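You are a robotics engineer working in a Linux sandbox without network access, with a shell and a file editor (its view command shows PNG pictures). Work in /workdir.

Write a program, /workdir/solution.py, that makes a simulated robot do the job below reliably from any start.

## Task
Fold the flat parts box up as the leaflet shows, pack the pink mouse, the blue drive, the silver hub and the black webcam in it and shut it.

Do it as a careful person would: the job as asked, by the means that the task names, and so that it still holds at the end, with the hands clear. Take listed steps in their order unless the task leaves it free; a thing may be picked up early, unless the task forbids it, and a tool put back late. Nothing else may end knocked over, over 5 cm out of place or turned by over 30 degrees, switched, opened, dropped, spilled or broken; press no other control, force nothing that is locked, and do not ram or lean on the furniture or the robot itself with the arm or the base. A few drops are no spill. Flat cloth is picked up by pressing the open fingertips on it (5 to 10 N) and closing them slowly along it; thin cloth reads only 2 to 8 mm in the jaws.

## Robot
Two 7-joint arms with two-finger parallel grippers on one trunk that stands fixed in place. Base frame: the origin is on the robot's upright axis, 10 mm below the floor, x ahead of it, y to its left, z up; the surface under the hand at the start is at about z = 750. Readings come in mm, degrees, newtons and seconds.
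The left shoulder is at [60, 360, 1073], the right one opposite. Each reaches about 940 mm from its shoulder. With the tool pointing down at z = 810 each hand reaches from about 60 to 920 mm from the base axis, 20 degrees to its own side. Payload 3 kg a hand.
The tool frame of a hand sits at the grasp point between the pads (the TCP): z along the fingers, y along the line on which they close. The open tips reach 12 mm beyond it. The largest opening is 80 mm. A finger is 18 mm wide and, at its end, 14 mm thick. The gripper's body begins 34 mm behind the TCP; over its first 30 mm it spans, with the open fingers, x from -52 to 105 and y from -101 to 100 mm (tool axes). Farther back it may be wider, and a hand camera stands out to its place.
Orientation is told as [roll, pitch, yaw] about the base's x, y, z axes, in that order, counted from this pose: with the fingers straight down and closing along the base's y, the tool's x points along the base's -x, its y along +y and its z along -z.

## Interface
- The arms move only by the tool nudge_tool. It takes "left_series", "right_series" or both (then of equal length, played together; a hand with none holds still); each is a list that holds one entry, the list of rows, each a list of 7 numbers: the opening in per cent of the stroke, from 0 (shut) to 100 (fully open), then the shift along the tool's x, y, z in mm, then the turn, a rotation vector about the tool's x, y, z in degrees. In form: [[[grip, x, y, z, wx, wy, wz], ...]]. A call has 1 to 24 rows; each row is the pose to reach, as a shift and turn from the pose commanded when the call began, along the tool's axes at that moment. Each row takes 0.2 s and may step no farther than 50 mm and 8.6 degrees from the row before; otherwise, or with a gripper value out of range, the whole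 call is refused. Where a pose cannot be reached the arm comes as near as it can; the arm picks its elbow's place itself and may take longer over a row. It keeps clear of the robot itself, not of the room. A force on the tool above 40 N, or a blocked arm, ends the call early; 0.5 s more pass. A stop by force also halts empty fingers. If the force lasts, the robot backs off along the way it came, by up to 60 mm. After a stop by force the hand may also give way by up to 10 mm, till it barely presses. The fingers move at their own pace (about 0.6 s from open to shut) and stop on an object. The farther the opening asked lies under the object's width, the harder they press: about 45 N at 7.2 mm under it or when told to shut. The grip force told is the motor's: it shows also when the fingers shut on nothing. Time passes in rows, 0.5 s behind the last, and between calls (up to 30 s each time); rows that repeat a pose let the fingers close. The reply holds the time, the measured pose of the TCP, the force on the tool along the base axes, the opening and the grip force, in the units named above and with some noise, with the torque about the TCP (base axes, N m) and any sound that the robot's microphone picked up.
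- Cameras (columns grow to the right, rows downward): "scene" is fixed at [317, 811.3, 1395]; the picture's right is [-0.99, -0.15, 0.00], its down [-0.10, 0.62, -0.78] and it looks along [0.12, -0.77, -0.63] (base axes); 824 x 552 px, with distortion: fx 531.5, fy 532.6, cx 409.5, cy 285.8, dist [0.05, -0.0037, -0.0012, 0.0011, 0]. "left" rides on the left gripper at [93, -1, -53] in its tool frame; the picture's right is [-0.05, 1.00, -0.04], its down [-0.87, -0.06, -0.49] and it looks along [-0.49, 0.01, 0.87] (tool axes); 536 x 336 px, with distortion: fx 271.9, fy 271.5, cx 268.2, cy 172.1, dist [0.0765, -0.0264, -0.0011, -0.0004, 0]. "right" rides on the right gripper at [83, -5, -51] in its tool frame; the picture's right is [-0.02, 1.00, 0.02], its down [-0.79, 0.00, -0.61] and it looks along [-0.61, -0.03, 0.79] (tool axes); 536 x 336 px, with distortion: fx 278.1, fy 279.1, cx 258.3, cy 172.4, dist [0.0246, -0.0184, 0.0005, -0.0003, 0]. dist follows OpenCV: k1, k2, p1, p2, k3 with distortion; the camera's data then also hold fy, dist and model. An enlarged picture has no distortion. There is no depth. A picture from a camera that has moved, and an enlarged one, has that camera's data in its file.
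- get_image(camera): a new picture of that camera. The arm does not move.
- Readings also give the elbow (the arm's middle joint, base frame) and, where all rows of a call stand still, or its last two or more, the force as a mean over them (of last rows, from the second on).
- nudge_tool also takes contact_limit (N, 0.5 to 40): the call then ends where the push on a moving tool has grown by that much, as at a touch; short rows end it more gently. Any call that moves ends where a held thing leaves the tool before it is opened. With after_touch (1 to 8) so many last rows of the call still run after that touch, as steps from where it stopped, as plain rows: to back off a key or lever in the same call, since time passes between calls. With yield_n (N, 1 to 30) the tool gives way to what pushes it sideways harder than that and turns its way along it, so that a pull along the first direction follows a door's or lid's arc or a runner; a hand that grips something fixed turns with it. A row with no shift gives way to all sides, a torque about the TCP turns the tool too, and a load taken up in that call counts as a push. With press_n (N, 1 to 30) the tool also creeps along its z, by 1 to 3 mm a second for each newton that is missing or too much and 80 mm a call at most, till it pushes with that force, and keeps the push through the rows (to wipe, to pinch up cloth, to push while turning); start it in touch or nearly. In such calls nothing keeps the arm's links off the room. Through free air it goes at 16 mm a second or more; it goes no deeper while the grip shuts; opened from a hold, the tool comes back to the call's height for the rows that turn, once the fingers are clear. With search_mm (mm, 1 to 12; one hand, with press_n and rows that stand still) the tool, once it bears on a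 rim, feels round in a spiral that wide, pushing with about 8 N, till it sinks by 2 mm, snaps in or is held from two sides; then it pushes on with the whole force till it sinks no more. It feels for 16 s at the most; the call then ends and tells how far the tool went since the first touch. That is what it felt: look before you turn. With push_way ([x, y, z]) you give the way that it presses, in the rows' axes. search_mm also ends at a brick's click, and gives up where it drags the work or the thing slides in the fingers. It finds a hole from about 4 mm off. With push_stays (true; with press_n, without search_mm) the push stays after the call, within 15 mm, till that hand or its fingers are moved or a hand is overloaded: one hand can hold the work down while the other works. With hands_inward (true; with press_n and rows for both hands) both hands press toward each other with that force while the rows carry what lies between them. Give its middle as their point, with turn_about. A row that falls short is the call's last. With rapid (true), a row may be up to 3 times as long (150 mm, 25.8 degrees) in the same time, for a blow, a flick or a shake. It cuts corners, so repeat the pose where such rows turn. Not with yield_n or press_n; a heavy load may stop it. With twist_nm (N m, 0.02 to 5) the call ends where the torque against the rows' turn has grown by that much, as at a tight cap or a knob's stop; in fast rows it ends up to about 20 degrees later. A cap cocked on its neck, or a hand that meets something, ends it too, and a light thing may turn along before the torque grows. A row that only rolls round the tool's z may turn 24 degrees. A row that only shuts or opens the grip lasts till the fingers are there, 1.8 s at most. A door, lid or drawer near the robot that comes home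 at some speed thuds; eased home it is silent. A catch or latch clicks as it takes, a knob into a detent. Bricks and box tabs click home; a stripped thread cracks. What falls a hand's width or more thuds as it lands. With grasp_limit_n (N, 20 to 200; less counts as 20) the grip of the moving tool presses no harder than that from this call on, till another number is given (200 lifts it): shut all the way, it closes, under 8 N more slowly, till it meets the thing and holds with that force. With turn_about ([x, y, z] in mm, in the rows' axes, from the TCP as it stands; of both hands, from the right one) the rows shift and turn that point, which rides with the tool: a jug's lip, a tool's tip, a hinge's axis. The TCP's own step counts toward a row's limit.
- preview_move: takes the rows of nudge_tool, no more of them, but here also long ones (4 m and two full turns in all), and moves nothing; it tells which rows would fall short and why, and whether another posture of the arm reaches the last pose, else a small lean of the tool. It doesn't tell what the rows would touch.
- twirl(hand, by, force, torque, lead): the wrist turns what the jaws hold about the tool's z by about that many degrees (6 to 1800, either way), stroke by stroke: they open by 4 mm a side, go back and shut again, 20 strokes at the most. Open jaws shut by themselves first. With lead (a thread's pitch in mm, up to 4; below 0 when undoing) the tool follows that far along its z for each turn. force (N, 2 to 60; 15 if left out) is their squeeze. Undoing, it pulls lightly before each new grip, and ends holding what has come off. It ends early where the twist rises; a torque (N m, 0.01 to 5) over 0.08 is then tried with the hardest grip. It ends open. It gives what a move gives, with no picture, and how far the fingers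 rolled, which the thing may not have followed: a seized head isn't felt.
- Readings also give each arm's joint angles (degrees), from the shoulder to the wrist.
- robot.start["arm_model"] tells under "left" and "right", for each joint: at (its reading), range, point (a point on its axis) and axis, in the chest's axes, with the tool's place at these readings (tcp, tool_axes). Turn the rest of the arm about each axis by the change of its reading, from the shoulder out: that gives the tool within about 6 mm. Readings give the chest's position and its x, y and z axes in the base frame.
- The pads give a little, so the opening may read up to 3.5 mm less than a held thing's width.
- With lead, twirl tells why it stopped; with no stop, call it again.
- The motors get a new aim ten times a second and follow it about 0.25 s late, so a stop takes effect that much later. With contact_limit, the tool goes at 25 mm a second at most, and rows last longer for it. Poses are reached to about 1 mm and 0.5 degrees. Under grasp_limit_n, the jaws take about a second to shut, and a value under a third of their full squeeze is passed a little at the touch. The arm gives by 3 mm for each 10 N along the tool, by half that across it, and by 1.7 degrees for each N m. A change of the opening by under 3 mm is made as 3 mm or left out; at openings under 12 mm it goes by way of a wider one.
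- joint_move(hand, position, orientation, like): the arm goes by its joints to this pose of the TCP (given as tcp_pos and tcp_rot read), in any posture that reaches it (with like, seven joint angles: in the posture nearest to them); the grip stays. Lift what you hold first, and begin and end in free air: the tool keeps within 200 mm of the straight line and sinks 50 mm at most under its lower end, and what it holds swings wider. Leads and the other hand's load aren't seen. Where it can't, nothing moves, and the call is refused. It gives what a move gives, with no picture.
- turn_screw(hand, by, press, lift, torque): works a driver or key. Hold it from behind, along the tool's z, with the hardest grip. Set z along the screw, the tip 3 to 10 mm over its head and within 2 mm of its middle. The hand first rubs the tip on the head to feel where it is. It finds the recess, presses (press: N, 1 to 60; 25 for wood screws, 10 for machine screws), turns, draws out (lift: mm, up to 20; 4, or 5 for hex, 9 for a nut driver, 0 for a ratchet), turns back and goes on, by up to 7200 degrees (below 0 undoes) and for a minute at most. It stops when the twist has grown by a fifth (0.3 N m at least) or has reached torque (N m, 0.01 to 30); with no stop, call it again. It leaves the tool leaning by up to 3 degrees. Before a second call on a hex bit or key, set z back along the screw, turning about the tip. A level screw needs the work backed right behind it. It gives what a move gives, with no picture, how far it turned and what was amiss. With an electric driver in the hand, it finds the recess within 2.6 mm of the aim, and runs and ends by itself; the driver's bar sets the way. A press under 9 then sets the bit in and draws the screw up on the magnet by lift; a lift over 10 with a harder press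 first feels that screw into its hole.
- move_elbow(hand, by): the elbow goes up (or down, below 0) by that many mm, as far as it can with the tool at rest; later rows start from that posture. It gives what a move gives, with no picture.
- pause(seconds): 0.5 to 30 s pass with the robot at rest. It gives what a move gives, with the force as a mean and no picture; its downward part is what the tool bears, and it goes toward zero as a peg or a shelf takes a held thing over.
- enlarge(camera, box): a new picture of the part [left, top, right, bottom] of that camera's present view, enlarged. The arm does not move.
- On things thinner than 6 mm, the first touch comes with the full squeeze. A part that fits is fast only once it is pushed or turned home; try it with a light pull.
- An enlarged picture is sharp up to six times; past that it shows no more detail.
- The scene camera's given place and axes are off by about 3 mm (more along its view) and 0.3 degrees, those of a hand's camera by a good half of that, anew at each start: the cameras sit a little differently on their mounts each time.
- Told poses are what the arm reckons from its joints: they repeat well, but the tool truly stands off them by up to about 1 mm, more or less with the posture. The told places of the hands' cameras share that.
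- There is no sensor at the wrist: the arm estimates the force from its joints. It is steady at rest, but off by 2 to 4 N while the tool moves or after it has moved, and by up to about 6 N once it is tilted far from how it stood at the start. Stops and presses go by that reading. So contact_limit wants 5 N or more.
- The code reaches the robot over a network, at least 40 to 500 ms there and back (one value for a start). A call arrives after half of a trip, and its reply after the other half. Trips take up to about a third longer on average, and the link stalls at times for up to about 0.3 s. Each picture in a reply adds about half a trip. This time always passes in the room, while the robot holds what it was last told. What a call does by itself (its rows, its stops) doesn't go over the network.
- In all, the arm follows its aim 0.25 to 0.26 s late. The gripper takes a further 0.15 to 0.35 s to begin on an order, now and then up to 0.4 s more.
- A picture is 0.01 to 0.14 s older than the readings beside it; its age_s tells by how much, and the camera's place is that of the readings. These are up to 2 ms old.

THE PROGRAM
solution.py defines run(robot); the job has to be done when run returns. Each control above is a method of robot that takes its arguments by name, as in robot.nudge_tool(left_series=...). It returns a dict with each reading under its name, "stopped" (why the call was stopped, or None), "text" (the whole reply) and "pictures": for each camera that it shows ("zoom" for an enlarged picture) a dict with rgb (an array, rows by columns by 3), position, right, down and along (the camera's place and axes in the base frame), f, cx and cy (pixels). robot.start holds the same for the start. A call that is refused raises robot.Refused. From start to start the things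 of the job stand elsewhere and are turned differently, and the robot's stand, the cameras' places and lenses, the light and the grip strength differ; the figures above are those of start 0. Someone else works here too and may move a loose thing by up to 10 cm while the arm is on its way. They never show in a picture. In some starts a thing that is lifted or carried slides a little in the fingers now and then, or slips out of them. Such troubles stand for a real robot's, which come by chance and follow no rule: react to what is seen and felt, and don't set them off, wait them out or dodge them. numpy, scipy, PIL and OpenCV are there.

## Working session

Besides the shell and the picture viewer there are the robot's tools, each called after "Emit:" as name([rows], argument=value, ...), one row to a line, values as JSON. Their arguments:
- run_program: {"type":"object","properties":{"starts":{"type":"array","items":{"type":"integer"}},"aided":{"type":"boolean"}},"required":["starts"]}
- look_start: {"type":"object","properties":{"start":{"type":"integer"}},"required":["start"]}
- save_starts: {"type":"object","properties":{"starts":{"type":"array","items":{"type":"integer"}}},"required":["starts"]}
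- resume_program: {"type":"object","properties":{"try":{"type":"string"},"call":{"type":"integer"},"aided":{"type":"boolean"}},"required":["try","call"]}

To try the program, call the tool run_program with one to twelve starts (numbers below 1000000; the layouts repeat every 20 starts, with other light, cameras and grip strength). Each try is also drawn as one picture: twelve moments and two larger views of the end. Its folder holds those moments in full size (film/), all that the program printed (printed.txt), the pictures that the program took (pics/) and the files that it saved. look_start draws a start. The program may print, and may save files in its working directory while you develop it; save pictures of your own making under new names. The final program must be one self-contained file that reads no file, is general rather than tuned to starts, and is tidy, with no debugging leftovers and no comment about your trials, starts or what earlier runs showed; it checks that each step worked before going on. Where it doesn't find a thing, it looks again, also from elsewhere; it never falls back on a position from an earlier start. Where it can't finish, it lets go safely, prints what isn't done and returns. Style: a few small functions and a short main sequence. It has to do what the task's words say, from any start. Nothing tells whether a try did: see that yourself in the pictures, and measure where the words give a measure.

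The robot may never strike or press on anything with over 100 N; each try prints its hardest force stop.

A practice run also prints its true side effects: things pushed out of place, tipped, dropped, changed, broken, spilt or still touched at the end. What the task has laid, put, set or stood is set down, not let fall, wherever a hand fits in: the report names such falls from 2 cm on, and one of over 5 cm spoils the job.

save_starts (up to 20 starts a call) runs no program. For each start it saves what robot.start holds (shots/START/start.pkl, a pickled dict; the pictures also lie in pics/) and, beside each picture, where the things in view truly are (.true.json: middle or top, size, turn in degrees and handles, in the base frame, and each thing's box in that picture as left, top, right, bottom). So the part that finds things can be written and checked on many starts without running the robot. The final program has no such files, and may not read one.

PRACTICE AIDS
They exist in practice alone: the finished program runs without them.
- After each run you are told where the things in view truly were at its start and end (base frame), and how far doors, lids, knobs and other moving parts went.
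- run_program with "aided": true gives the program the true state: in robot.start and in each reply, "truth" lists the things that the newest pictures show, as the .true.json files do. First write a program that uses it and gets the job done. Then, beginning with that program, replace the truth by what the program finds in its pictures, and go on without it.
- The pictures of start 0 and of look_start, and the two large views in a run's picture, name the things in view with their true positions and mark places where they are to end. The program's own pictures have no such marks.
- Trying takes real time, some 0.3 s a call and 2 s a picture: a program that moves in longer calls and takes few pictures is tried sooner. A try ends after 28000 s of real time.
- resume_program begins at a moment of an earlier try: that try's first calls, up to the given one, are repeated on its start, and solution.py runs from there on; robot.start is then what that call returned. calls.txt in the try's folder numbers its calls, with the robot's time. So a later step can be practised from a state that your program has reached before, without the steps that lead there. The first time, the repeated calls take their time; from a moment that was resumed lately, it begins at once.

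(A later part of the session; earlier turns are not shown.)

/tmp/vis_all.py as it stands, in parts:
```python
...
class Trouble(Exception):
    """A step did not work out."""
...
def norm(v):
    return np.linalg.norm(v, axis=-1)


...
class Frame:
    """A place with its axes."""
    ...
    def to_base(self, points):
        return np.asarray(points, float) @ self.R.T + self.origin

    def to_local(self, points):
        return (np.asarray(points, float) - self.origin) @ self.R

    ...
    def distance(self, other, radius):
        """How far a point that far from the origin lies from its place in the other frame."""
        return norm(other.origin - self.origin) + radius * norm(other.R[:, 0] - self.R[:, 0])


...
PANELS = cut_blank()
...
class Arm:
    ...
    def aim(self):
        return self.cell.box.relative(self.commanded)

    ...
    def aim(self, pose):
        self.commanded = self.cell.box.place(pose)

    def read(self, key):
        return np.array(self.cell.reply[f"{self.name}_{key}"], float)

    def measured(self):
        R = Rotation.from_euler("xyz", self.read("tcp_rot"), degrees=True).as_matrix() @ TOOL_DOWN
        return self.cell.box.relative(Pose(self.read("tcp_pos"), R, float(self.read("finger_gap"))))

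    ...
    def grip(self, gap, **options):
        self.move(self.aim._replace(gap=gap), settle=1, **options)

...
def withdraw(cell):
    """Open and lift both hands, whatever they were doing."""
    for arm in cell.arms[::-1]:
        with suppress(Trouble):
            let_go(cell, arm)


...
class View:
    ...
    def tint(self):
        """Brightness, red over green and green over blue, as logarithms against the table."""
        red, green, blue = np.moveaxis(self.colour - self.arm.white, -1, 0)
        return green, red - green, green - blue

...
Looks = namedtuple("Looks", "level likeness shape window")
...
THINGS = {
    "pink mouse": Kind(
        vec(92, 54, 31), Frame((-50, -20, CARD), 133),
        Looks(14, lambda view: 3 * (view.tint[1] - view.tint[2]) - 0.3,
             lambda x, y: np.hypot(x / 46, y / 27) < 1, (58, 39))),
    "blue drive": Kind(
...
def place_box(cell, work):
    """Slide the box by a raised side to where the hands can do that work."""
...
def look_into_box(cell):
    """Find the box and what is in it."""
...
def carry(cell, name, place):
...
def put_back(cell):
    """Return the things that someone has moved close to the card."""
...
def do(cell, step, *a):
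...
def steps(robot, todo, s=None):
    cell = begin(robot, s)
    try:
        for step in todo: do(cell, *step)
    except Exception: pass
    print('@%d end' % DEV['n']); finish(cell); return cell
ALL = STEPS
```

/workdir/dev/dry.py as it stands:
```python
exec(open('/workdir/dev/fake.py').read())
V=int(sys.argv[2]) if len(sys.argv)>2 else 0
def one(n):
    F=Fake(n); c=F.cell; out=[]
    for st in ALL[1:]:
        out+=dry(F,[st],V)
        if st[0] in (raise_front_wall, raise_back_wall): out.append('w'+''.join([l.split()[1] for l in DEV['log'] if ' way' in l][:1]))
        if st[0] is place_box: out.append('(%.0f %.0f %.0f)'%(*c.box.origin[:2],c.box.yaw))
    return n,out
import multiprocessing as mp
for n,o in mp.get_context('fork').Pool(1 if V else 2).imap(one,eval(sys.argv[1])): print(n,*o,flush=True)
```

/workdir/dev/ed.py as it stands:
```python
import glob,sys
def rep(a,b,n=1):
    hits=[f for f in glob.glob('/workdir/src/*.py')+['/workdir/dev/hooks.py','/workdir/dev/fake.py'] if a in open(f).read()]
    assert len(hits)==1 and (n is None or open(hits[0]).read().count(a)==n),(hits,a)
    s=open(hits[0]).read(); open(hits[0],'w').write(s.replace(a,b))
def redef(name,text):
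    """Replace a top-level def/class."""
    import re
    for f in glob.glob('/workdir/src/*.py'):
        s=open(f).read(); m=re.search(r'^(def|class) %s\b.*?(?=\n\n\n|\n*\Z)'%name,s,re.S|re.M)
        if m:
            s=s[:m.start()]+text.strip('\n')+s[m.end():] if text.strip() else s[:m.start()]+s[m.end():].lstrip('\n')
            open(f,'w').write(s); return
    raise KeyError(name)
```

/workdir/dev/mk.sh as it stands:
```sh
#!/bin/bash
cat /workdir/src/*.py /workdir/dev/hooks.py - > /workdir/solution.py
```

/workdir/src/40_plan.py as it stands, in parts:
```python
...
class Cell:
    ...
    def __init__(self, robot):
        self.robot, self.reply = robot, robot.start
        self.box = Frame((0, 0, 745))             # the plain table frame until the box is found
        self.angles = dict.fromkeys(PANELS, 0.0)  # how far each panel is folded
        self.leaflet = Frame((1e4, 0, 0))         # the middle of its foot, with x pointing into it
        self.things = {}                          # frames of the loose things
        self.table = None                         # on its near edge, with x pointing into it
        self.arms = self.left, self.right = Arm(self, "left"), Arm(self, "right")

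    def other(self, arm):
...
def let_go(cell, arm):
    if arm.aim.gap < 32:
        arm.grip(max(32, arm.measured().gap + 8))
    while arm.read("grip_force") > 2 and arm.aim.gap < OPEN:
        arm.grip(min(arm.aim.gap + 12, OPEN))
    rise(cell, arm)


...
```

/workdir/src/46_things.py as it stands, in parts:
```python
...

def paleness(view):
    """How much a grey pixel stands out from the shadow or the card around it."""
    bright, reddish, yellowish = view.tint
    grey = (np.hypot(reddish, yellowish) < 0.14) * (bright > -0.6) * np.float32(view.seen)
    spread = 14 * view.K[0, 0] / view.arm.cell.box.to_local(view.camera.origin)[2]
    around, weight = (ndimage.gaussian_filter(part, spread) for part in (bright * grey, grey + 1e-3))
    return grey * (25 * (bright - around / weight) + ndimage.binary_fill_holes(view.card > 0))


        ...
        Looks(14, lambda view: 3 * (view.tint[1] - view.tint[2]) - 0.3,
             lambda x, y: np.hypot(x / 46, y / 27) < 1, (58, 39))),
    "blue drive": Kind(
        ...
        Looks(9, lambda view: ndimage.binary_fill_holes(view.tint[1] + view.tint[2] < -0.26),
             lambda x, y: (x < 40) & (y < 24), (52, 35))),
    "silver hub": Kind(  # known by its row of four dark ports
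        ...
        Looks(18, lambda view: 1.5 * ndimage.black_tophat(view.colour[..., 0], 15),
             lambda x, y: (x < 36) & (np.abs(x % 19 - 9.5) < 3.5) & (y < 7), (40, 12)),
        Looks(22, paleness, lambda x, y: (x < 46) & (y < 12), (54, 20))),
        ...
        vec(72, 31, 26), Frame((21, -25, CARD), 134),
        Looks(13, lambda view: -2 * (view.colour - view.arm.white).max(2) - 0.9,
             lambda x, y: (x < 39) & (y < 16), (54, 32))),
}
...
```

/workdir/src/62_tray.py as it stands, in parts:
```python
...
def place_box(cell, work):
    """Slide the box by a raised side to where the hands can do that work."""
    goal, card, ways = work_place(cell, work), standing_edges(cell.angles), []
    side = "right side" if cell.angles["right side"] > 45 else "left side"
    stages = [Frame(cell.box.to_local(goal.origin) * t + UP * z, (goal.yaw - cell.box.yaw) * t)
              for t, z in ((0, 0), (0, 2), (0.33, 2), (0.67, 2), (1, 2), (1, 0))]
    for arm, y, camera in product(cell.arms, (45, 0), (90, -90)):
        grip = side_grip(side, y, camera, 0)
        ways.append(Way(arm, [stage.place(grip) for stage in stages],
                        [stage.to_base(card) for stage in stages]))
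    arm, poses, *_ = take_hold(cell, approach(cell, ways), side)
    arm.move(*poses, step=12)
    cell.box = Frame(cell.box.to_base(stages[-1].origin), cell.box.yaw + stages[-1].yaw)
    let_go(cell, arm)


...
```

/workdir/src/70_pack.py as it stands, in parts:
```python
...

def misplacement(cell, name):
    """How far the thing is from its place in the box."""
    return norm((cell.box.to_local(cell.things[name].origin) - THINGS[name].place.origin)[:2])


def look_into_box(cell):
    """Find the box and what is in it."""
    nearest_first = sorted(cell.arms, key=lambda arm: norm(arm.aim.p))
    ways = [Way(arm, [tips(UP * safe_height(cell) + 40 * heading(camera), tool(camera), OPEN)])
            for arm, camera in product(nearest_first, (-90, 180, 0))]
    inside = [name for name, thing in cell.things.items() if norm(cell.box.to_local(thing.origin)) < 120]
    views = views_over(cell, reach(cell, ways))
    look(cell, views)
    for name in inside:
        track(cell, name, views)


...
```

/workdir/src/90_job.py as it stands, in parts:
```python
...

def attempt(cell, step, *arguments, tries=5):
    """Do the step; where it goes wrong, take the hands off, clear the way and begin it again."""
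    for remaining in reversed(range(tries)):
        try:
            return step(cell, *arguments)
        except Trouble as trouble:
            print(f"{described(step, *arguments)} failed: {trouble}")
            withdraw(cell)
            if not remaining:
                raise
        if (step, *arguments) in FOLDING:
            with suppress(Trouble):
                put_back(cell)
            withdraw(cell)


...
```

```bash
cd /workdir && python3 - <<'E'
exec(open('dev/ed.py').read())
rep('''def paleness(view):''','''def blackness(view):
    """How dark a pixel is, unless it is the tinted shade of something else."""
    dark = -2 * (view.colour - view.arm.white).max(2) - 0.9
    return np.minimum(dark, 3.5 - 10 * np.hypot(*view.tint[1:]))


def paleness(view):''')
rep('''        Looks(13, lambda view: -2 * (view.colour - view.arm.white).max(2) - 0.9,
             lambda x, y: (x < 39) & (y < 16), (54, 32))),''','''        Looks(13, blackness, lambda x, y: (x < 39) & (y < 16), (54, 32))),''')
rep('''             lambda x, y: np.hypot(x / 46''','''              lambda x, y: np.hypot(x / 46''')
rep('''             lambda x, y: (x < 40)''','''              lambda x, y: (x < 40)''')
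rep('''             lambda x, y: (x < 36)''','''              lambda x, y: (x < 36)''')
redef('misplacement','''def in_box(cell, name):
    x, y, _ = np.abs(cell.box.to_local(cell.things[name].origin))
    return x < PANELS["right side"].hinge and y < PANELS["back wall"].hinge''')
rep('''inside = [name for name, thing in cell.things.items() if norm(cell.box.to_local(thing.origin)) < 120]''','''inside = [name for name in THINGS if in_box(cell, name)]''')
redef('pack','''def put_in(cell, name):
    place = THINGS[name].place
    try:
        carry(cell, name, place)
    finally:
        withdraw(cell)
        look_into_box(cell)
    if norm(cell.box.to_local(cell.things[name].origin) - place.origin) > 17:
        raise Trouble(f"the {name} is not in its place")


def pack(cell, name):
    """Put the thing in its place; where it cannot be got there, anywhere in the box will do."""
    with suppress(Trouble):
        attempt(cell, put_in, name, tries=3)
    if not in_box(cell, name):
        raise Trouble(f"the {name} is not in the box")''')
rep('''    if arm.aim.gap < 32:
        arm.grip(max(32, arm.measured().gap + 8))''','''    if arm.aim.gap < 32:
        arm.grip(max(44, arm.measured().gap + 8))''')
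rep('''        self.table = None                         # on its near edge, with x pointing into it
''','''        self.table = None                         # on its near edge, with x pointing into it
        self.work, self.placed = None, None       # what the box was last placed for, and where
''')
rep('''    cell.box = Frame(cell.box.to_base(stages[-1].origin), cell.box.yaw + stages[-1].yaw)
''','''    cell.box = Frame(cell.box.to_base(stages[-1].origin), cell.box.yaw + stages[-1].yaw)
    cell.work, cell.placed = work, cell.box
''')
rep('''            with suppress(Trouble):
                put_back(cell)
            withdraw(cell)
''','''            clear_way(cell)
''')
rep('''def attempt(cell, step, *arguments, tries=5):''','''def clear_way(cell):
    """Undo what may hinder the folding: things that were moved, and a box that has crept away."""
    with suppress(Trouble):
        put_back(cell)
        if cell.work and cell.placed.distance(cell.box, 150) > 20:
            place_box(cell, cell.work)
    withdraw(cell)


def attempt(cell, step, *arguments, tries=5):''')
E
grep -h " R\| N \|FAIL\|slip" runs/12[34]_*/summary.txt | sed 's/ e[^ ]* / /' | cut -c1-170
```

```text
@28 raise_left_s ls=63 #48 rub_edge_ 40 N  R 
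@622 pack sh R(silver hub is not in the fingers) 
@389 raise_back_w bw=28 #401 raise_bac the held thing left the tool #403 raise_bac 48 N  R 
@648 shut bw=58 f=18 l=28 rw=77 #676 tuck_flap 42 N  R #714 tuck_flap 46 N  R #740 tuck_flap 43 N  R #762 tuck_flap 42 N  R FAIL the right arm stopped in row 7 (right han
@595 pack sh R(silver hub is not in the fingers) 
@64 place_box t #74 take_hold 40 N  R 
@30 raise_left_s ls=69 #56 raise_lef 40 N  R 
@558 pack pm #569 carry_in the held thing left the tool R(pink mouse is not in the fingers) 
@624 pack sh #634 carry_in the held thing left the tool R(silver hub is not in the fingers) R(ilver hub is not where it seemed) R(ilver hub is not where it seemed) R(ilve
@319 roll_front_w fw=16 R(the inner wall does not go home) #391 descend 53 N  R #413 descend 49 N  R #434 descend 50 N  R FAIL the right arm stopped in row 4 (right hand)
@143 flatten_side ls lbe=-32 lfe=-32 ls=92 rs=90 #166 flatten_s 47 N  R 
@613 pack bw R(no hand finds room) R(no hand finds room) R(no hand finds room) R(no hand finds room) FAIL no hand finds room
@295 raise_front_ fw=22 ls=75 rs=90 #313 raise_fro the held thing left the tool R 
@516 bend_panel f bw=5 f=55 l=8 R(the flap is not in the fingers) 
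@37 raise_left_s ls=66 R(the left side springs back) 
@309 fold_ear rbe rbe=87 rs=80 #326 descend the force on the tool changed by as much R 
@620 pack bw R(ack webcam is not in the fingers) 
@584 pack bd #594 carry the held thing left the tool R(blue drive is not in the fingers) 
@649 pack bw R(black webcam is not in its place) #685 descend the force on the tool changed by as much #696 drag_clea the force on the tool changed by as much R #718 desc
@581 pack bd #591 carry the held thing left the tool R(blue drive is not in the fingers) 
@439 bend_panel lw bw=22 lw=41 l=10 R( left wing is not in the fingers) 
@503 bend_panel f bw=5 f=56 R(the flap is not in the fingers) 
@667 pack sh #678 drag_clea the force on the tool changed by as much R(no hand finds room) #696 drag_clea the force on the tool changed by as much R(no hand finds room) 
@140 flatten_side ls lbe=-32 lfe=-31 ls=92 #163 flatten_s 42 N  R 
@646 pack bw #655 descend 40 N  #666 drag_clea the force on the tool changed by as much R 
@698 shut bw=87 f=84 l=95 #706 descend the force on the tool changed by as much R 
@206 fold_ear rfe R(no hand finds room) R(no hand finds room) R(no hand finds room) R(no hand finds room) FAIL no hand finds room
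```

```bash
cd /workdir && export OMP_NUM_THREADS=1 && dev/mk.sh <<'E'
def run(robot): steps(robot, ALL)
E
python3 dev/dry.py "[18,12,9,2,4,15]"
```

```text
18 (456 322 13) w0 (456 255 -5) w0
12 (444 312 13) w0 (404 365 -3) w0
9 (447 268 9) w0 (434 281 -7) w0
2 (556 120 -7) rfw/raise_f-9 w0 (556 120 -7) w0
4 (641 221 -12) w4 (621 121 -0) w0
15 (556 213 -2) w0 (549 153 -4) w0
```

Emit:
run_program(starts=[138,121,128,133,130,120,122,123,124,127,132,134], aided=true)

```text
start 138: the program ran to its end; ended at 1253 s after 727 calls; force stops 0; side effects: none; picture: runs/125_start138/film.png
truly, at the start (base frame, mm): flat parts box middle [489.0, 290.0, 749.0], turned 3.0 degrees; pink mouse middle [360.0, 57.0, 763.0], turned -171.0 degrees; flat parts box inside top [489.0, 291.0, 750.0], turned 3.0 degrees; blue drive middle [541.0, 39.0, 755.0], turned -10.0 degrees; silver hub middle [467.0, -138.0, 756.0], turned 119.0 degrees; black webcam middle [627.0, 33.0, 760.0], turned -67.0 degrees; flat parts box back wall middle [483.0, 394.0, 749.0], turned to -0.0 degrees (shut 90.0, open 0.0); flat parts box left back ear middle [360.0, 386.0, 749.0], turned to 0.0 degrees (shut 90.0, open 0.0); flat parts box left side middle [365.0, 283.0, 749.0], turned to 0.0 degrees (shut 90.0, open 0.0); flat parts box lid middle [478.0, 493.0, 749.0], turned to 0.0 degrees (shut 90.0, open 0.0); flat parts box right back ear middle [607.0, 400.0, 749.0], turned to 0.0 degrees (shut 90.0, open 0.0); flat parts box right side middle [613.0, 296.0, 749.0], turned to 0.0 degrees (shut 90.0, open 0.0); flat parts box front wall middle [494.0, 185.0, 749.0], turned to -0.0 degrees (shut 90.0, open 0.0); flat parts box left lid wing middle [364.0,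 489.0, 749.0], turned to 0.0 degrees (shut 90.0, open 0.0); flat parts box wall top middle [496.0, 160.0, 749.0], turned to -0.0 degrees (shut 90.0, open 0.0); flat parts box left front ear middle [371.0, 176.0, 749.0], turned to -0.0 degrees (shut 90.0, open 0.0)
truly, at the end (base frame, mm): flat parts box inside top [443.0, 238.0, 750.0], turned -10.0 degrees; flat parts box back wall middle [458.0, 317.0, 771.0], turned to 87.4 degrees (shut 90.0, open 0.0); flat parts box lid middle [444.0, 243.0, 790.0], turned to 95.1 degrees (shut 90.0, open 0.0); flat parts box left lid wing middle [349.0, 258.0, 773.0], turned to 92.4 degrees (shut 90.0, open 0.0); flat parts box left side middle [343.0, 254.0, 771.0], turned to 90.2 degrees (shut 90.0, open 0.0); flat parts box right side middle [543.0, 218.0, 771.0], turned to 90.3 degrees (shut 90.0, open 0.0); flat parts box wall top middle [429.0, 159.0, 794.0], turned to 86.8 degrees (shut 90.0, open 0.0); flat parts box lid flap middle [431.0, 167.0, 769.0], turned to 84.5 degrees (shut 90.0, open 0.0); flat parts box inner wall middle [430.0, 162.0, 772.0], turned to 92.2 degrees (shut 90.0, open 0.0)
truly, parts that move: flat parts box back wall turns from 90 (shut) to 0 (open) degrees: -0 at the start, -1.4 to 90.6 on the way, 87.4 at the end; flat parts box left back ear turns from 90 (shut) to 0 (open) degrees: 0 at the start, -71.3 to 137.3 on the way, 89.4 at the end; flat parts box left side turns from 90 (shut) to 0 (open) degrees: 0 at the start, 0 to 160.2 on the way, 90.2 at the end; flat parts box lid turns from 90 (shut) to 0 (open) degrees: 0 at the start, -2.3 to 95.1 on the way, 95.1 at the end; flat parts box right back ear turns from 90 (shut) to 0 (open) degrees: 0 at the start, -74.8 to 167.3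 on the way, 89.4 at the end; flat parts box right side turns from 90 (shut) to 0 (open) degrees: 0 at the start, 0 to 161.9 on the way, 90.3 at the end; flat parts box front wall turns from 90 (shut) to 0 (open) degrees: -0 at the start, -0.1 to 90.7 on the way, 89.4 at the end; flat parts box left lid wing turns from 90 (shut) to 0 (open) degrees: 0 at the start, 0 to 168.8 on the way, 92.4 at the end
@27 raise_left_s ls=65 e1,2,1,2 R(the left side springs back) 
@349 roll_front_w fw=90 iw=99 rfe=90 wt=80 e1 #381 rock_home slip 
@667 shut bw=87 f=84 lbe=89 l=95 e1,shut87+92/1.00 
@727 end

start 121: the program ran to its end; ended at 1607 s after 765 calls; force stops 0; side effects: none; picture: runs/125_start121/film.png
truly, at the start (base frame, mm): flat parts box middle [618.0, 71.0, 736.0], turned 11.0 degrees; pink mouse middle [644.0, -190.0, 749.0], turned 68.0 degrees; flat parts box inside top [618.0, 73.0, 738.0], turned 11.0 degrees; blue drive middle [450.0, -144.0, 744.0], turned -64.0 degrees; silver hub middle [668.0, -310.0, 744.0], turned -136.0 degrees; black webcam middle [473.0, -292.0, 747.0], turned -49.0 degrees; flat parts box left side middle [496.0, 48.0, 736.0], turned to 0.0 degrees (shut 90.0, open 0.0); flat parts box left back ear middle [477.0, 149.0, 736.0], turned to 0.0 degrees (shut 90.0, open 0.0); flat parts box back wall middle [598.0, 174.0, 736.0], turned to -0.0 degrees (shut 90.0, open 0.0); flat parts box left front ear middle [517.0, -57.0, 736.0], turned to -0.0 degrees (shut 90.0, open 0.0); flat parts box left lid wing middle [467.0, 252.0, 736.0], turned to 0.0 degrees (shut 90.0, open 0.0); flat parts box front wall middle [638.0, -31.0, 736.0], turned to -0.0 degrees (shut 90.0, open 0.0); flat parts box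 lid middle [579.0, 271.0, 736.0], turned to 0.0 degrees (shut 90.0, open 0.0); flat parts box wall top middle [643.0, -56.0, 736.0], turned to -0.0 degrees (shut 90.0, open 0.0); flat parts box right side middle [740.0, 95.0, 736.0], turned to 0.0 degrees (shut 90.0, open 0.0); flat parts box right back ear middle [720.0, 197.0, 736.0], turned to 0.0 degrees (shut 90.0, open 0.0)
truly, at the end (base frame, mm): flat parts box inside top [529.0, 146.0, 738.0], turned -13.0 degrees; flat parts box back wall middle [548.0, 225.0, 759.0], turned to 87.4 degrees (shut 90.0, open 0.0); flat parts box left lid wing middle [437.0, 171.0, 760.0], turned to 94.9 degrees (shut 90.0, open 0.0); flat parts box left side middle [430.0, 167.0, 759.0], turned to 90.2 degrees (shut 90.0, open 0.0)
truly, parts that move: flat parts box left side turns from 90 (shut) to 0 (open) degrees: 0 at the start, 0 to 160 on the way, 90.2 at the end; flat parts box left back ear turns from 90 (shut) to 0 (open) degrees: 0 at the start, -70.9 to 138.6 on the way, 89.4 at the end; flat parts box back wall turns from 90 (shut) to 0 (open) degrees: -0 at the start, -1.4 to 90.6 on the way, 87.4 at the end; flat parts box left front ear turns from 90 (shut) to 0 (open) degrees: -0 at the start, -67.1 to 165.6 on the way, 89.6 at the end; flat parts box left lid wing turns from 90 (shut) to 0 (open) degrees: 0 at the start, 0 to 169.5 on the way, 94.9 at the end; flat parts box front wall turns from 90 (shut) to 0 (open) degrees: -0 at the start, -0.1 to 90.7 on the way, 89.4 at the end; flat parts box lid turns from 90 (shut) to 0 (open) degrees: 0 at the start, -2.1 to 95.1 on the way, 95.1 at the end; flat parts box wall top turns from 90 (shut) to 0 (open) degrees: -0 at the start, -0 to 98.1 on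 the way, 84.9 at the end
@37 raise_left_s ls=64 e1,1,2 #46 descend touch R 
@236 fold_ear lfe lfe=89 ls=85 e2,3,1 #252 descend touch R 
@705 shut bw=87 f=84 l=95 e1,shut87+92/1.00 
@765 end

start 128: the program ran to its end; ended at 1433 s after 795 calls; force stops 0; side effects: none; picture: runs/125_start128/film.png
truly, at the start (base frame, mm): flat parts box middle [523.0, 68.0, 740.0], turned -2.0 degrees; pink mouse middle [435.0, -171.0, 755.0], turned -10.0 degrees; flat parts box inside top [523.0, 70.0, 741.0], turned -2.0 degrees; blue drive middle [351.0, -318.0, 747.0], turned -82.0 degrees; silver hub middle [607.0, -319.0, 747.0], turned 142.0 degrees; black webcam middle [309.0, -136.0, 752.0], turned -48.0 degrees; flat parts box left side middle [399.0, 72.0, 740.0], turned to 0.0 degrees (shut 90.0, open 0.0); flat parts box back wall middle [527.0, 172.0, 740.0], turned to -0.0 degrees (shut 90.0, open 0.0); flat parts box front wall middle [519.0, -36.0, 740.0], turned to -0.0 degrees (shut 90.0, open 0.0); flat parts box left back ear middle [403.0, 176.0, 740.0], turned to 0.0 degrees (shut 90.0, open 0.0); flat parts box left front ear middle [395.0, -34.0, 740.0], turned to -0.0 degrees (shut 90.0, open 0.0); flat parts box wall top middle [518.0, -62.0, 740.0], turned to -0.0 degrees (shut 90.0, open 0.0); flat parts box inner wall middle [517.0, -87.0, 740.0], turned to 0.0 degrees (shut 90.0, open 0.0); flat parts box right side middle [647.0, 63.0, 740.0], turned to 0.0 degrees (shut 90.0, open 0.0); flat parts box right back ear middle [650.0, 167.0, 740.0], turned to 0.0 degrees (shut 90.0, open 0.0); flat parts box lid middle [530.0, 271.0, 740.0], turned to 0.0 degrees (shut 90.0, open 0.0)
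truly, at the end (base frame, mm): flat parts box inside top [512.0, 195.0, 741.0], turned -11.0 degrees; flat parts box back wall middle [528.0, 275.0, 763.0], turned to 87.4 degrees (shut 90.0, open 0.0); flat parts box left lid wing middle [419.0, 218.0, 764.0], turned to 92.4 degrees (shut 90.0, open 0.0); flat parts box left side middle [413.0, 214.0, 763.0], turned to 90.2 degrees (shut 90.0, open 0.0); flat parts box lid middle [513.0, 201.0, 782.0], turned to 95.1 degrees (shut 90.0, open 0.0)
truly, parts that move: flat parts box left side turns from 90 (shut) to 0 (open) degrees: 0 at the start, 0 to 159.9 on the way, 90.2 at the end; flat parts box back wall turns from 90 (shut) to 0 (open) degrees: -0 at the start, -1.5 to 90.6 on the way, 87.4 at the end; flat parts box front wall turns from 90 (shut) to 0 (open) degrees: -0 at the start, -0.2 to 90.7 on the way, 89.4 at the end; flat parts box left back ear turns from 90 (shut) to 0 (open) degrees: 0 at the start, -70.4 to 137.7 on the way, 89.4 at the end; flat parts box left front ear turns from 90 (shut) to 0 (open) degrees: -0 at the start, -67.2 to 166.6 on the way, 89.6 at the end; flat parts box wall top turns from 90 (shut) to 0 (open) degrees: -0 at the start, -0 to 98.2 on the way, 84.1 at the end; flat parts box inner wall turns from 90 (shut) to 0 (open) degrees: 0 at the start, 0 to 113.4 on the way, 95 at the end; flat parts box right side turns from 90 (shut) to 0 (open) degrees: 0 at the start, 0 to 162.5 on the way, 90.2 at the end
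@40 raise_left_s ls=66 e0,1,0,2 R(the left side springs back) 
@232 fold_ear lbe lbe=87 e1,1,0 #249 descend touch R 
@411 roll_front_w fw=90 iw=100 rfe=90 wt=79 e2 #443 rock_home slip #444 rock_home slip #445 rock_home slip 
@733 shut bw=87 f=84 l=95 e2,shut87+92/1.00 
@795 end

start 133: the program ran to its end; ended at 1501 s after 727 calls; force stops 0; side effects: none; picture: runs/125_start133/film.png
truly, at the start (base frame, mm): flat parts box middle [526.0, 210.0, 736.0], turned 0.0 degrees; pink mouse middle [547.0, -215.0, 749.0], turned -137.0 degrees; flat parts box inside top [526.0, 211.0, 737.0], turned 0.0 degrees; blue drive middle [591.0, -71.0, 743.0], turned 83.0 degrees; silver hub middle [462.0, -30.0, 743.0], turned -172.0 degrees; black webcam middle [462.0, -137.0, 747.0], turned 110.0 degrees; flat parts box right side middle [650.0, 209.0, 736.0], turned to 0.0 degrees (shut 90.0, open 0.0); flat parts box right back ear middle [650.0, 313.0, 736.0], turned to 0.0 degrees (shut 90.0, open 0.0); box leaflet middle [861.0, 247.0, 867.0], turned -88.0 degrees; flat parts box back wall middle [526.0, 314.0, 736.0], turned to -0.0 degrees (shut 90.0, open 0.0); flat parts box inner wall middle [525.0, 54.0, 736.0], turned to 0.0 degrees (shut 90.0, open 0.0); flat parts box right lid wing middle [641.0, 415.0, 736.0], turned to 0.0 degrees (shut 90.0, open 0.0); flat parts box right front ear middle [649.0, 102.0, 736.0], turned to -0.0 degrees (shut 90.0, open 0.0); flat parts box front wall middle [525.0, 105.0, 736.0], turned to -0.0 degrees (shut 90.0, open 0.0); flat parts box lid middle [527.0, 413.0, 736.0], turned to 0.0 degrees (shut 90.0, open 0.0); flat parts box wall top middle [525.0, 79.0, 736.0], turned to -0.0 degrees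 (shut 90.0, open 0.0)
truly, at the end (base frame, mm): flat parts box inside top [521.0, 122.0, 737.0], turned -8.0 degrees; flat parts box back wall middle [533.0, 202.0, 758.0], turned to 87.4 degrees (shut 90.0, open 0.0)
truly, parts that move: flat parts box right side turns from 90 (shut) to 0 (open) degrees: 0 at the start, 0 to 162 on the way, 90.2 at the end; flat parts box right back ear turns from 90 (shut) to 0 (open) degrees: 0 at the start, -77.7 to 166.8 on the way, 89.4 at the end; flat parts box back wall turns from 90 (shut) to 0 (open) degrees: -0 at the start, -1.4 to 90.6 on the way, 87.4 at the end; flat parts box inner wall turns from 90 (shut) to 0 (open) degrees: 0 at the start, 0 to 112.7 on the way, 94.9 at the end; flat parts box right lid wing turns from 90 (shut) to 0 (open) degrees: 0 at the start, 0 to 169.3 on the way, 94.4 at the end; flat parts box right front ear turns from 90 (shut) to 0 (open) degrees: -0 at the start, -76.9 to 139.2 on the way, 89.6 at the end; flat parts box front wall turns from 90 (shut) to 0 (open) degrees: -0 at the start, -0.1 to 90.7 on the way, 89.4 at the end; flat parts box lid turns from 90 (shut) to 0 (open) degrees: 0 at the start, -2.5 to 95.1 on the way, 95.1 at the end
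@28 raise_left_s ls=67 e2,1,1,1 R(the left side springs back) 
@667 shut bw=87 f=84 l=95 e1,shut87+92/1.00 
@727 end

start 130: the program ran to its end; ended at 1486 s after 789 calls; force stops 0; side effects: none; picture: runs/125_start130/film.png
truly, at the start (base frame, mm): flat parts box middle [521.0, 248.0, 749.0], turned 30.0 degrees; pink mouse middle [505.0, -234.0, 763.0], turned -170.0 degrees; flat parts box inside top [520.0, 249.0, 751.0], turned 30.0 degrees; blue drive middle [659.0, -190.0, 756.0], turned -14.0 degrees; silver hub middle [554.0, -19.0, 757.0], turned 27.0 degrees; black webcam middle [678.0, 35.0, 762.0], turned -118.0 degrees; flat parts box back wall middle [468.0, 338.0, 749.0], turned to -0.0 degrees (shut 90.0, open 0.0); flat parts box right back ear middle [575.0, 400.0, 749.0], turned to 0.0 degrees (shut 90.0, open 0.0); flat parts box right side middle [628.0, 311.0, 749.0], turned to 0.0 degrees (shut 90.0, open 0.0); flat parts box lid middle [418.0, 423.0, 749.0], turned to -0.0 degrees (shut 90.0, open 0.0); flat parts box front wall middle [574.0, 158.0, 749.0], turned to -0.0 degrees (shut 90.0, open 0.0); flat parts box left back ear middle [362.0, 274.0, 749.0], turned to 0.0 degrees (shut 90.0, open 0.0); flat parts box left side middle [414.0, 185.0, 749.0], turned to 0.0 degrees (shut 90.0, open 0.0); flat parts box right lid wing middle [515.0, 484.0, 749.0], turned to 0.0 degrees (shut 90.0, open 0.0); flat parts box right front ear middle [682.0, 219.0, 749.0], turned to -0.0 degrees (shut 90.0, open 0.0); flat parts box wall top middle [587.0, 136.0, 749.0], turned to -0.0 degrees (shut 90.0, open 0.0)
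truly, at the end (base frame, mm): flat parts box inside top [526.0, 149.0, 751.0], turned -14.0 degrees; flat parts box left back ear middle [470.0, 241.0, 772.0], turned to 89.4 degrees (shut 90.0, open 0.0); flat parts box back wall middle [545.0, 227.0, 772.0], turned to 87.4 degrees (shut 90.0, open 0.0); flat parts box left lid wing middle [434.0, 175.0, 773.0], turned to 94.4 degrees (shut 90.0, open 0.0); flat parts box left side middle [427.0, 171.0, 772.0], turned to 90.0 degrees (shut 90.0, open 0.0)
truly, parts that move: flat parts box back wall turns from 90 (shut) to 0 (open) degrees: -0 at the start, -1.5 to 90.6 on the way, 87.4 at the end; flat parts box right back ear turns from 90 (shut) to 0 (open) degrees: 0 at the start, -74.4 to 167.3 on the way, 89.4 at the end; flat parts box right side turns from 90 (shut) to 0 (open) degrees: 0 at the start, 0 to 161.9 on the way, 90.1 at the end; flat parts box lid turns from 90 (shut) to 0 (open) degrees: -0 at the start, -2.5 to 95.1 on the way, 95.1 at the end; flat parts box front wall turns from 90 (shut) to 0 (open) degrees: -0 at the start, -0.1 to 90.6 on the way, 89.4 at the end; flat parts box left back ear turns from 90 (shut) to 0 (open) degrees: 0 at the start, -71.1 to 137.7 on the way, 89.4 at the end; flat parts box left side turns from 90 (shut) to 0 (open) degrees: 0 at the start, 0 to 160.1 on the way, 90 at the end; flat parts box right lid wing turns from 90 (shut) to 0 (open) degrees: 0 at the start, 0 to 170.9 on the way, 93.7 at the end
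@206 fold_ear lfe lfe=88 ls=75 e3,2,2,2,1lfe+8 #222 descend touch R #252 descend touch R #282 descend touch R 
@410 roll_front_w fw=90 iw=100 rfe=90 wt=79 e2 #442 rock_home slip 
@729 shut bw=87 f=84 l=95 e1,shut87+91/1.00 
@789 end

start 120: the program ran to its end; ended at 1505 s after 797 calls; force stops 0; side effects: none; picture: runs/125_start120/film.png
truly, at the start (base frame, mm): flat parts box middle [424.0, 130.0, 751.0], turned -9.0 degrees; pink mouse middle [537.0, -290.0, 766.0], turned 94.0 degrees; flat parts box inside top [424.0, 132.0, 753.0], turned -9.0 degrees; blue drive middle [433.0, -289.0, 758.0], turned -172.0 degrees; silver hub middle [449.0, -140.0, 758.0], turned -151.0 degrees; black webcam middle [539.0, -172.0, 763.0], turned -101.0 degrees; flat parts box right back ear middle [563.0, 213.0, 751.0], turned to 0.0 degrees (shut 90.0, open 0.0); box leaflet middle [754.0, 41.0, 882.0], turned -108.0 degrees; flat parts box right side middle [547.0, 111.0, 751.0], turned to 0.0 degrees (shut 90.0, open 0.0); flat parts box right lid wing middle [569.0, 316.0, 751.0], turned to 0.0 degrees (shut 90.0, open 0.0); flat parts box back wall middle [440.0, 233.0, 751.0], turned to -0.0 degrees (shut 90.0, open 0.0); flat parts box lid middle [456.0, 331.0, 751.0], turned to 0.0 degrees (shut 90.0, open 0.0); flat parts box right front ear middle [530.0, 5.0, 751.0], turned to -0.0 degrees (shut 90.0, open 0.0); flat parts box lid flap middle [471.0, 424.0, 751.0], turned to 0.0 degrees (shut 90.0, open 0.0); flat parts box front wall middle [408.0, 27.0, 751.0], turned to -0.0 degrees (shut 90.0, open 0.0); flat parts box wall top middle [404.0, 2.0, 751.0], turned to -0.0 degrees (shut 90.0, open 0.0)
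truly, at the end (base frame, mm): flat parts box inside top [477.0, 172.0, 753.0], turned -19.0 degrees; flat parts box left back ear middle [431.0, 270.0, 774.0], turned to 89.4 degrees (shut 90.0, open 0.0); flat parts box back wall middle [504.0, 248.0, 774.0], turned to 87.4 degrees (shut 90.0, open 0.0); flat parts box left lid wing middle [387.0, 207.0, 776.0], turned to 93.2 degrees (shut 90.0, open 0.0); flat parts box left side middle [380.0, 204.0, 774.0], turned to 90.0 degrees (shut 90.0, open 0.0); flat parts box lid middle [479.0, 177.0, 793.0], turned to 95.1 degrees (shut 90.0, open 0.0)
truly, parts that move: flat parts box right back ear turns from 90 (shut) to 0 (open) degrees: 0 at the start, -38.8 to 170.8 on the way, 89.4 at the end; flat parts box right side turns from 90 (shut) to 0 (open) degrees: 0 at the start, 0 to 152 on the way, 90.3 at the end; flat parts box right lid wing turns from 90 (shut) to 0 (open) degrees: 0 at the start, 0 to 171.4 on the way, 93.8 at the end; flat parts box back wall turns from 90 (shut) to 0 (open) degrees: -0 at the start, -1.4 to 90.6 on the way, 87.4 at the end; flat parts box lid turns from 90 (shut) to 0 (open) degrees: 0 at the start, -2.2 to 95.2 on the way, 95.1 at the end; flat parts box right front ear turns from 90 (shut) to 0 (open) degrees: -0 at the start, -38.3 to 140.2 on the way, 89.6 at the end; flat parts box lid flap turns from 90 (shut) to 0 (open) degrees: 0 at the start, -0.4 to 102.8 on the way, 84.5 at the end; flat parts box front wall turns from 90 (shut) to 0 (open) degrees: -0 at the start, -0.1 to 90.6 on the way, 89.4 at the end
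@36 raise_left_s ls=66 e1,1,1,2 R(the left side springs back) 
@441 raise_back_w bw=28 e3,4,1 #453 raise_bac slip R 
@698 pack bw ebw(-0,1,1),1,pm(-2,1,90),bd(1,-3,5),sh(-2,-1,-1),bw>22(-3,2,1),bw(-3,2,-2),1,pm(-2,1,90),bd(2,-4,5),sh(-2,-1,-1),bw>9(-8,7,0) #708 carry slip R(ack webcam is not in the fingers) 
@737 shut bw=87 f=84 lbe=89 l=95 e1,shut87+91/1.00 
@797 end

start 122: the program ran to its end; ended at 1253 s after 700 calls; force stops 0; side effects: none; picture: runs/125_start122/film.png
truly, at the start (base frame, mm): flat parts box middle [616.0, 100.0, 738.0], turned 21.0 degrees; pink mouse middle [461.0, -157.0, 752.0], turned -139.0 degrees; flat parts box inside top [616.0, 102.0, 740.0], turned 21.0 degrees; blue drive middle [570.0, -201.0, 745.0], turned -138.0 degrees; silver hub middle [607.0, -281.0, 745.0], turned -22.0 degrees; black webcam middle [425.0, -291.0, 750.0], turned -49.0 degrees; flat parts box back wall middle [580.0, 198.0, 738.0], turned to -0.0 degrees (shut 90.0, open 0.0); flat parts box right back ear middle [696.0, 241.0, 738.0], turned to 0.0 degrees (shut 90.0, open 0.0); flat parts box lid middle [545.0, 290.0, 738.0], turned to -0.0 degrees (shut 90.0, open 0.0); flat parts box right lid wing middle [651.0, 333.0, 738.0], turned to 0.0 degrees (shut 90.0, open 0.0); flat parts box right side middle [733.0, 144.0, 738.0], turned to 0.0 degrees (shut 90.0, open 0.0); flat parts box left back ear middle [464.0, 153.0, 738.0], turned to 0.0 degrees (shut 90.0, open 0.0); flat parts box left lid wing middle [437.0, 253.0, 738.0], turned to 0.0 degrees (shut 90.0, open 0.0); flat parts box lid flap middle [512.0, 379.0, 738.0], turned to 0.0 degrees (shut 90.0, open 0.0); flat parts box left side middle [500.0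, 56.0, 738.0], turned to 0.0 degrees (shut 90.0, open 0.0); flat parts box front wall middle [653.0, 2.0, 738.0], turned to -0.0 degrees (shut 90.0, open 0.0)
truly, at the end (base frame, mm): flat parts box inside top [546.0, 111.0, 740.0], turned -10.0 degrees; flat parts box back wall middle [560.0, 191.0, 761.0], turned to 87.4 degrees (shut 90.0, open 0.0)
truly, parts that move: flat parts box back wall turns from 90 (shut) to 0 (open) degrees: -0 at the start, -1.4 to 90.6 on the way, 87.4 at the end; flat parts box right back ear turns from 90 (shut) to 0 (open) degrees: 0 at the start, -75.5 to 167.3 on the way, 89.4 at the end; flat parts box lid turns from 90 (shut) to 0 (open) degrees: -0 at the start, -2.3 to 95.1 on the way, 95.1 at the end; flat parts box right lid wing turns from 90 (shut) to 0 (open) degrees: 0 at the start, 0 to 169.5 on the way, 91.5 at the end; flat parts box right side turns from 90 (shut) to 0 (open) degrees: 0 at the start, 0 to 162.1 on the way, 90.1 at the end; flat parts box left back ear turns from 90 (shut) to 0 (open) degrees: 0 at the start, -70.2 to 138.4 on the way, 89.4 at the end; flat parts box left lid wing turns from 90 (shut) to 0 (open) degrees: 0 at the start, 0 to 172 on the way, 92.8 at the end; flat parts box lid flap turns from 90 (shut) to 0 (open) degrees: 0 at the start, -0.1 to 101.5 on the way, 84.4 at the end
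@640 shut bw=87 f=84 l=95 e1,shut88+91/1.00 
@700 end

start 123: the program ran to its end; ended at 1211 s after 704 calls; force stops 0; side effects: none; picture: runs/125_start123/film.png
truly, at the start (base frame, mm): flat parts box middle [506.0, 79.0, 740.0], turned 26.0 degrees; pink mouse middle [375.0, -348.0, 755.0], turned -32.0 degrees; flat parts box inside top [505.0, 80.0, 741.0], turned 26.0 degrees; blue drive middle [548.0, -223.0, 747.0], turned -169.0 degrees; silver hub middle [495.0, -293.0, 748.0], turned 111.0 degrees; black webcam middle [394.0, -160.0, 752.0], turned 155.0 degrees; flat parts box right side middle [618.0, 132.0, 740.0], turned to 0.0 degrees (shut 90.0, open 0.0); flat parts box back wall middle [461.0, 173.0, 740.0], turned to -0.0 degrees (shut 90.0, open 0.0); flat parts box right back ear middle [573.0, 225.0, 740.0], turned to 0.0 degrees (shut 90.0, open 0.0); flat parts box front wall middle [551.0, -16.0, 740.0], turned to -0.0 degrees (shut 90.0, open 0.0); flat parts box right front ear middle [664.0, 36.0, 740.0], turned to -0.0 degrees (shut 90.0, open 0.0); flat parts box wall top middle [562.0, -39.0, 740.0], turned to -0.0 degrees (shut 90.0, open 0.0); flat parts box left side middle [394.0, 25.0, 740.0], turned to 0.0 degrees (shut 90.0, open 0.0); flat parts box inner wall middle [573.0, -62.0, 740.0], turned to 0.0 degrees (shut 90.0, open 0.0); flat parts box lid middle [418.0, 262.0, 740.0], turned to -0.0 degrees (shut 90.0, open 0.0); flat parts box right lid wing middle [520.0, 314.0, 740.0], turned to 0.0 degrees (shut 90.0, open 0.0)
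truly, at the end (base frame, mm): flat parts box inside top [522.0, 146.0, 741.0], turned -12.0 degrees; flat parts box left back ear middle [464.0, 237.0, 762.0], turned to 89.4 degrees (shut 90.0, open 0.0); flat parts box back wall middle [539.0, 225.0, 763.0], turned to 87.4 degrees (shut 90.0, open 0.0); flat parts box left lid wing middle [429.0, 170.0, 764.0], turned to 91.9 degrees (shut 90.0, open 0.0); flat parts box left side middle [423.0, 166.0, 763.0], turned to 90.0 degrees (shut 90.0, open 0.0)
truly, parts that move: flat parts box right side turns from 90 (shut) to 0 (open) degrees: 0 at the start, 0 to 162.3 on the way, 90.3 at the end; flat parts box back wall turns from 90 (shut) to 0 (open) degrees: -0 at the start, -1.4 to 90.6 on the way, 87.4 at the end; flat parts box right back ear turns from 90 (shut) to 0 (open) degrees: 0 at the start, -75 to 167.2 on the way, 89.4 at the end; flat parts box front wall turns from 90 (shut) to 0 (open) degrees: -0 at the start, -0.2 to 90.7 on the way, 89.3 at the end; flat parts box right front ear turns from 90 (shut) to 0 (open) degrees: -0 at the start, -74.7 to 138 on the way, 89.6 at the end; flat parts box wall top turns from 90 (shut) to 0 (open) degrees: -0 at the start, -0 to 98.4 on the way, 87.4 at the end; flat parts box left side turns from 90 (shut) to 0 (open) degrees: 0 at the start, 0 to 159.4 on the way, 90 at the end; flat parts box inner wall turns from 90 (shut) to 0 (open) degrees: 0 at the start, 0 to 108.7 on the way, 91.7 at the end
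@326 roll_front_w fw=89 iw=99 rfe=90 wt=80 e2 #358 rock_home slip 
@644 shut bw=87 f=84 lbe=89 l=95 e1,shut87+92/1.00 
@704 end

start 124: the program ran to its end; ended at 956 s after 491 calls; force stops 0; side effects: none; picture: runs/125_start124/film.png
truly, at the start (base frame, mm): flat parts box middle [688.0, 201.0, 740.0], turned -8.0 degrees; pink mouse middle [567.0, -206.0, 755.0], turned 26.0 degrees; flat parts box inside top [688.0, 202.0, 742.0], turned -8.0 degrees; blue drive middle [813.0, -132.0, 747.0], turned 157.0 degrees; silver hub middle [558.0, -101.0, 748.0], turned -19.0 degrees; black webcam middle [678.0, -19.0, 751.0], turned -13.0 degrees; flat parts box left side middle [565.0, 218.0, 740.0], turned to 0.0 degrees (shut 90.0, open 0.0); flat parts box left front ear middle [550.0, 113.0, 740.0], turned to -0.0 degrees (shut 90.0, open 0.0); flat parts box front wall middle [673.0, 97.0, 740.0], turned to -0.0 degrees (shut 90.0, open 0.0); flat parts box wall top middle [669.0, 72.0, 740.0], turned to -0.0 degrees (shut 90.0, open 0.0); flat parts box left back ear middle [580.0, 321.0, 740.0], turned to 0.0 degrees (shut 90.0, open 0.0); flat parts box inner wall middle [666.0, 47.0, 740.0], turned to 0.0 degrees (shut 90.0, open 0.0); flat parts box back wall middle [703.0, 304.0, 740.0], turned to -0.0 degrees (shut 90.0, open 0.0); flat parts box right side middle [811.0, 183.0, 740.0], turned to 0.0 degrees (shut 90.0, open 0.0); flat parts box right front ear middle [795.0, 77.0, 740.0], turned to -0.0 degrees (shut 90.0, open 0.0); flat parts box left lid wing middle [604.0, 421.0, 740.0], turned to 0.0 degrees (shut 90.0, open 0.0)
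truly, at the end (base frame, mm): flat parts box middle [625.0, 122.0, 740.0], turned -3.0 degrees; pink mouse middle [567.0, -206.0, 755.0], turned 26.0 degrees; flat parts box inside top [625.0, 123.0, 742.0], turned -3.0 degrees; blue drive middle [813.0, -132.0, 747.0], turned 157.0 degrees; silver hub middle [558.0, -101.0, 748.0], turned -19.0 degrees; black webcam middle [678.0, -19.0, 751.0], turned -13.0 degrees; flat parts box wall top middle [621.0, 43.0, 786.0], turned to 85.2 degrees (shut 90.0, open 0.0); flat parts box inner wall middle [621.0, 47.0, 764.0], turned to 93.9 degrees (shut 90.0, open 0.0); flat parts box front wall middle [621.0, 40.0, 763.0], turned to 89.4 degrees (shut 90.0, open 0.0); flat parts box right side middle [726.0, 116.0, 763.0], turned to 90.2 degrees (shut 90.0, open 0.0); flat parts box left side middle [524.0, 127.0, 763.0], turned to 90.0 degrees (shut 90.0, open 0.0); flat parts box right back ear middle [705.0, 196.0, 763.0], turned to 87.7 degrees (shut 90.0, open 0.0); flat parts box left back ear middle [554.0, 205.0, 763.0], turned to 86.2 degrees (shut 90.0, open 0.0); flat parts box back wall middle [631.0, 223.0, 751.0], turned to 27.9 degrees (shut 90.0, open 0.0); flat parts box lid middle [636.0, 311.0, 796.0], turned to -1.3 degrees (shut 90.0, open 0.0); flat parts box lid flap middle [640.0, 396.0, 838.0], turned to 0.0 degrees (shut 90.0, open 0.0)
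truly, parts that move: flat parts box left side turns from 90 (shut) to 0 (open) degrees: 0 at the start, 0 to 160.4 on the way, 90 at the end; flat parts box left front ear turns from 90 (shut) to 0 (open) degrees: -0 at the start, -68 to 166.2 on the way, 89.6 at the end; flat parts box front wall turns from 90 (shut) to 0 (open) degrees: -0 at the start, -0.2 to 90.7 on the way, 89.4 at the end; flat parts box wall top turns from 90 (shut) to 0 (open) degrees: -0 at the start, -0 to 98.3 on the way, 85.2 at the end; flat parts box left back ear turns from 90 (shut) to 0 (open) degrees: 0 at the start, -71.8 to 141.3 on the way, 86.2 at the end; flat parts box inner wall turns from 90 (shut) to 0 (open) degrees: 0 at the start, 0 to 112.2 on the way, 93.9 at the end; flat parts box back wall turns from 90 (shut) to 0 (open) degrees: -0 at the start, -1.5 to 82.7 on the way, 27.9 at the end; flat parts box right side turns from 90 (shut) to 0 (open) degrees: 0 at the start, 0 to 162.3 on the way, 90.2 at the end
@319 roll_front_w fw=90 iw=100 rfe=90 wt=79 e2 #351 rock_home slip #352 rock_home slip 
@413 bend_panel rw iw=94 wt=85 e4,3,3,3 R(no hand finds room) R(no hand finds room) R(no hand finds room) R(no hand finds room) FAIL no hand finds room
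@491 end

start 127: the program ran to its end; ended at 1398 s after 755 calls; force stops 1, the hardest at 44 N; side effects: none; picture: runs/125_start127/film.png
truly, at the start (base frame, mm): flat parts box middle [435.0, 172.0, 733.0], turned 6.0 degrees; pink mouse middle [452.0, -118.0, 746.0], turned 38.0 degrees; flat parts box inside top [435.0, 173.0, 734.0], turned 6.0 degrees; blue drive middle [638.0, -223.0, 739.0], turned 153.0 degrees; silver hub middle [618.0, -53.0, 740.0], turned -163.0 degrees; black webcam middle [361.0, -118.0, 745.0], turned 58.0 degrees; flat parts box right back ear middle [547.0, 287.0, 733.0], turned to 0.0 degrees (shut 90.0, open 0.0); flat parts box right side middle [558.0, 184.0, 733.0], turned to 0.0 degrees (shut 90.0, open 0.0); flat parts box right lid wing middle [527.0, 389.0, 733.0], turned to 0.0 degrees (shut 90.0, open 0.0); box leaflet middle [795.0, 184.0, 864.0], turned -86.0 degrees; flat parts box back wall middle [424.0, 276.0, 733.0], turned to -0.0 degrees (shut 90.0, open 0.0); flat parts box lid middle [414.0, 374.0, 733.0], turned to 0.0 degrees (shut 90.0, open 0.0); flat parts box right front ear middle [569.0, 78.0, 733.0], turned to -0.0 degrees (shut 90.0, open 0.0); flat parts box inner wall middle [450.0, 17.0, 733.0], turned to 0.0 degrees (shut 90.0, open 0.0); flat parts box front wall middle [445.0, 68.0, 733.0], turned to -0.0 degrees (shut 90.0, open 0.0); flat parts box wall top middle [448.0, 42.0, 733.0], turned to -0.0 degrees (shut 90.0, open 0.0)
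truly, at the end (base frame, mm): flat parts box inside top [465.0, 238.0, 734.0], turned -5.0 degrees; flat parts box left back ear middle [397.0, 322.0, 755.0], turned to 89.4 degrees (shut 90.0, open 0.0); flat parts box back wall middle [473.0, 319.0, 755.0], turned to 87.4 degrees (shut 90.0, open 0.0); flat parts box lid middle [466.0, 244.0, 774.0], turned to 95.1 degrees (shut 90.0, open 0.0); flat parts box left lid wing middle [370.0, 251.0, 757.0], turned to 93.5 degrees (shut 90.0, open 0.0); flat parts box left side middle [364.0, 246.0, 755.0], turned to 90.2 degrees (shut 90.0, open 0.0); flat parts box right side middle [566.0, 227.0, 755.0], turned to 90.1 degrees (shut 90.0, open 0.0); flat parts box wall top middle [458.0, 159.0, 778.0], turned to 86.5 degrees (shut 90.0, open 0.0); flat parts box lid flap middle [459.0, 167.0, 753.0], turned to 84.5 degrees (shut 90.0, open 0.0); flat parts box inner wall middle [458.0, 162.0, 756.0], turned to 92.6 degrees (shut 90.0, open 0.0)
truly, parts that move: flat parts box right back ear turns from 90 (shut) to 0 (open) degrees: 0 at the start, -41 to 167.7 on the way, 89.4 at the end; flat parts box right side turns from 90 (shut) to 0 (open) degrees: 0 at the start, 0 to 152.7 on the way, 90.1 at the end; flat parts box right lid wing turns from 90 (shut) to 0 (open) degrees: 0 at the start, 0 to 171.2 on the way, 93.5 at the end; flat parts box back wall turns from 90 (shut) to 0 (open) degrees: -0 at the start, -1.4 to 90.6 on the way, 87.4 at the end; flat parts box lid turns from 90 (shut) to 0 (open) degrees: 0 at the start, -2.1 to 95.1 on the way, 95.1 at the end; flat parts box right front ear turns from 90 (shut) to 0 (open) degrees: -0 at the start, -40.6 to 138.7 on the way, 89.6 at the end;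 flat parts box inner wall turns from 90 (shut) to 0 (open) degrees: 0 at the start, 0 to 108.7 on the way, 92.6 at the end; flat parts box front wall turns from 90 (shut) to 0 (open) degrees: -0 at the start, -1.2 to 90.7 on the way, 89.4 at the end
@28 raise_left_s ls=63 e1,2,2 R(the left side's edge slips off) 
@169 flatten_side ls lbe=-32 lfe=-32 ls=92 e1,5,1 #192 flatten_s 44 N  R 
@695 shut bw=87 f=84 lbe=89 l=95 e1,shut88+91/1.00 
@755 end

start 132: the program ran to its end; ended at 1556 s after 820 calls; force stops 1, the hardest at 40 N; side effects: none; picture: runs/125_start132/film.png
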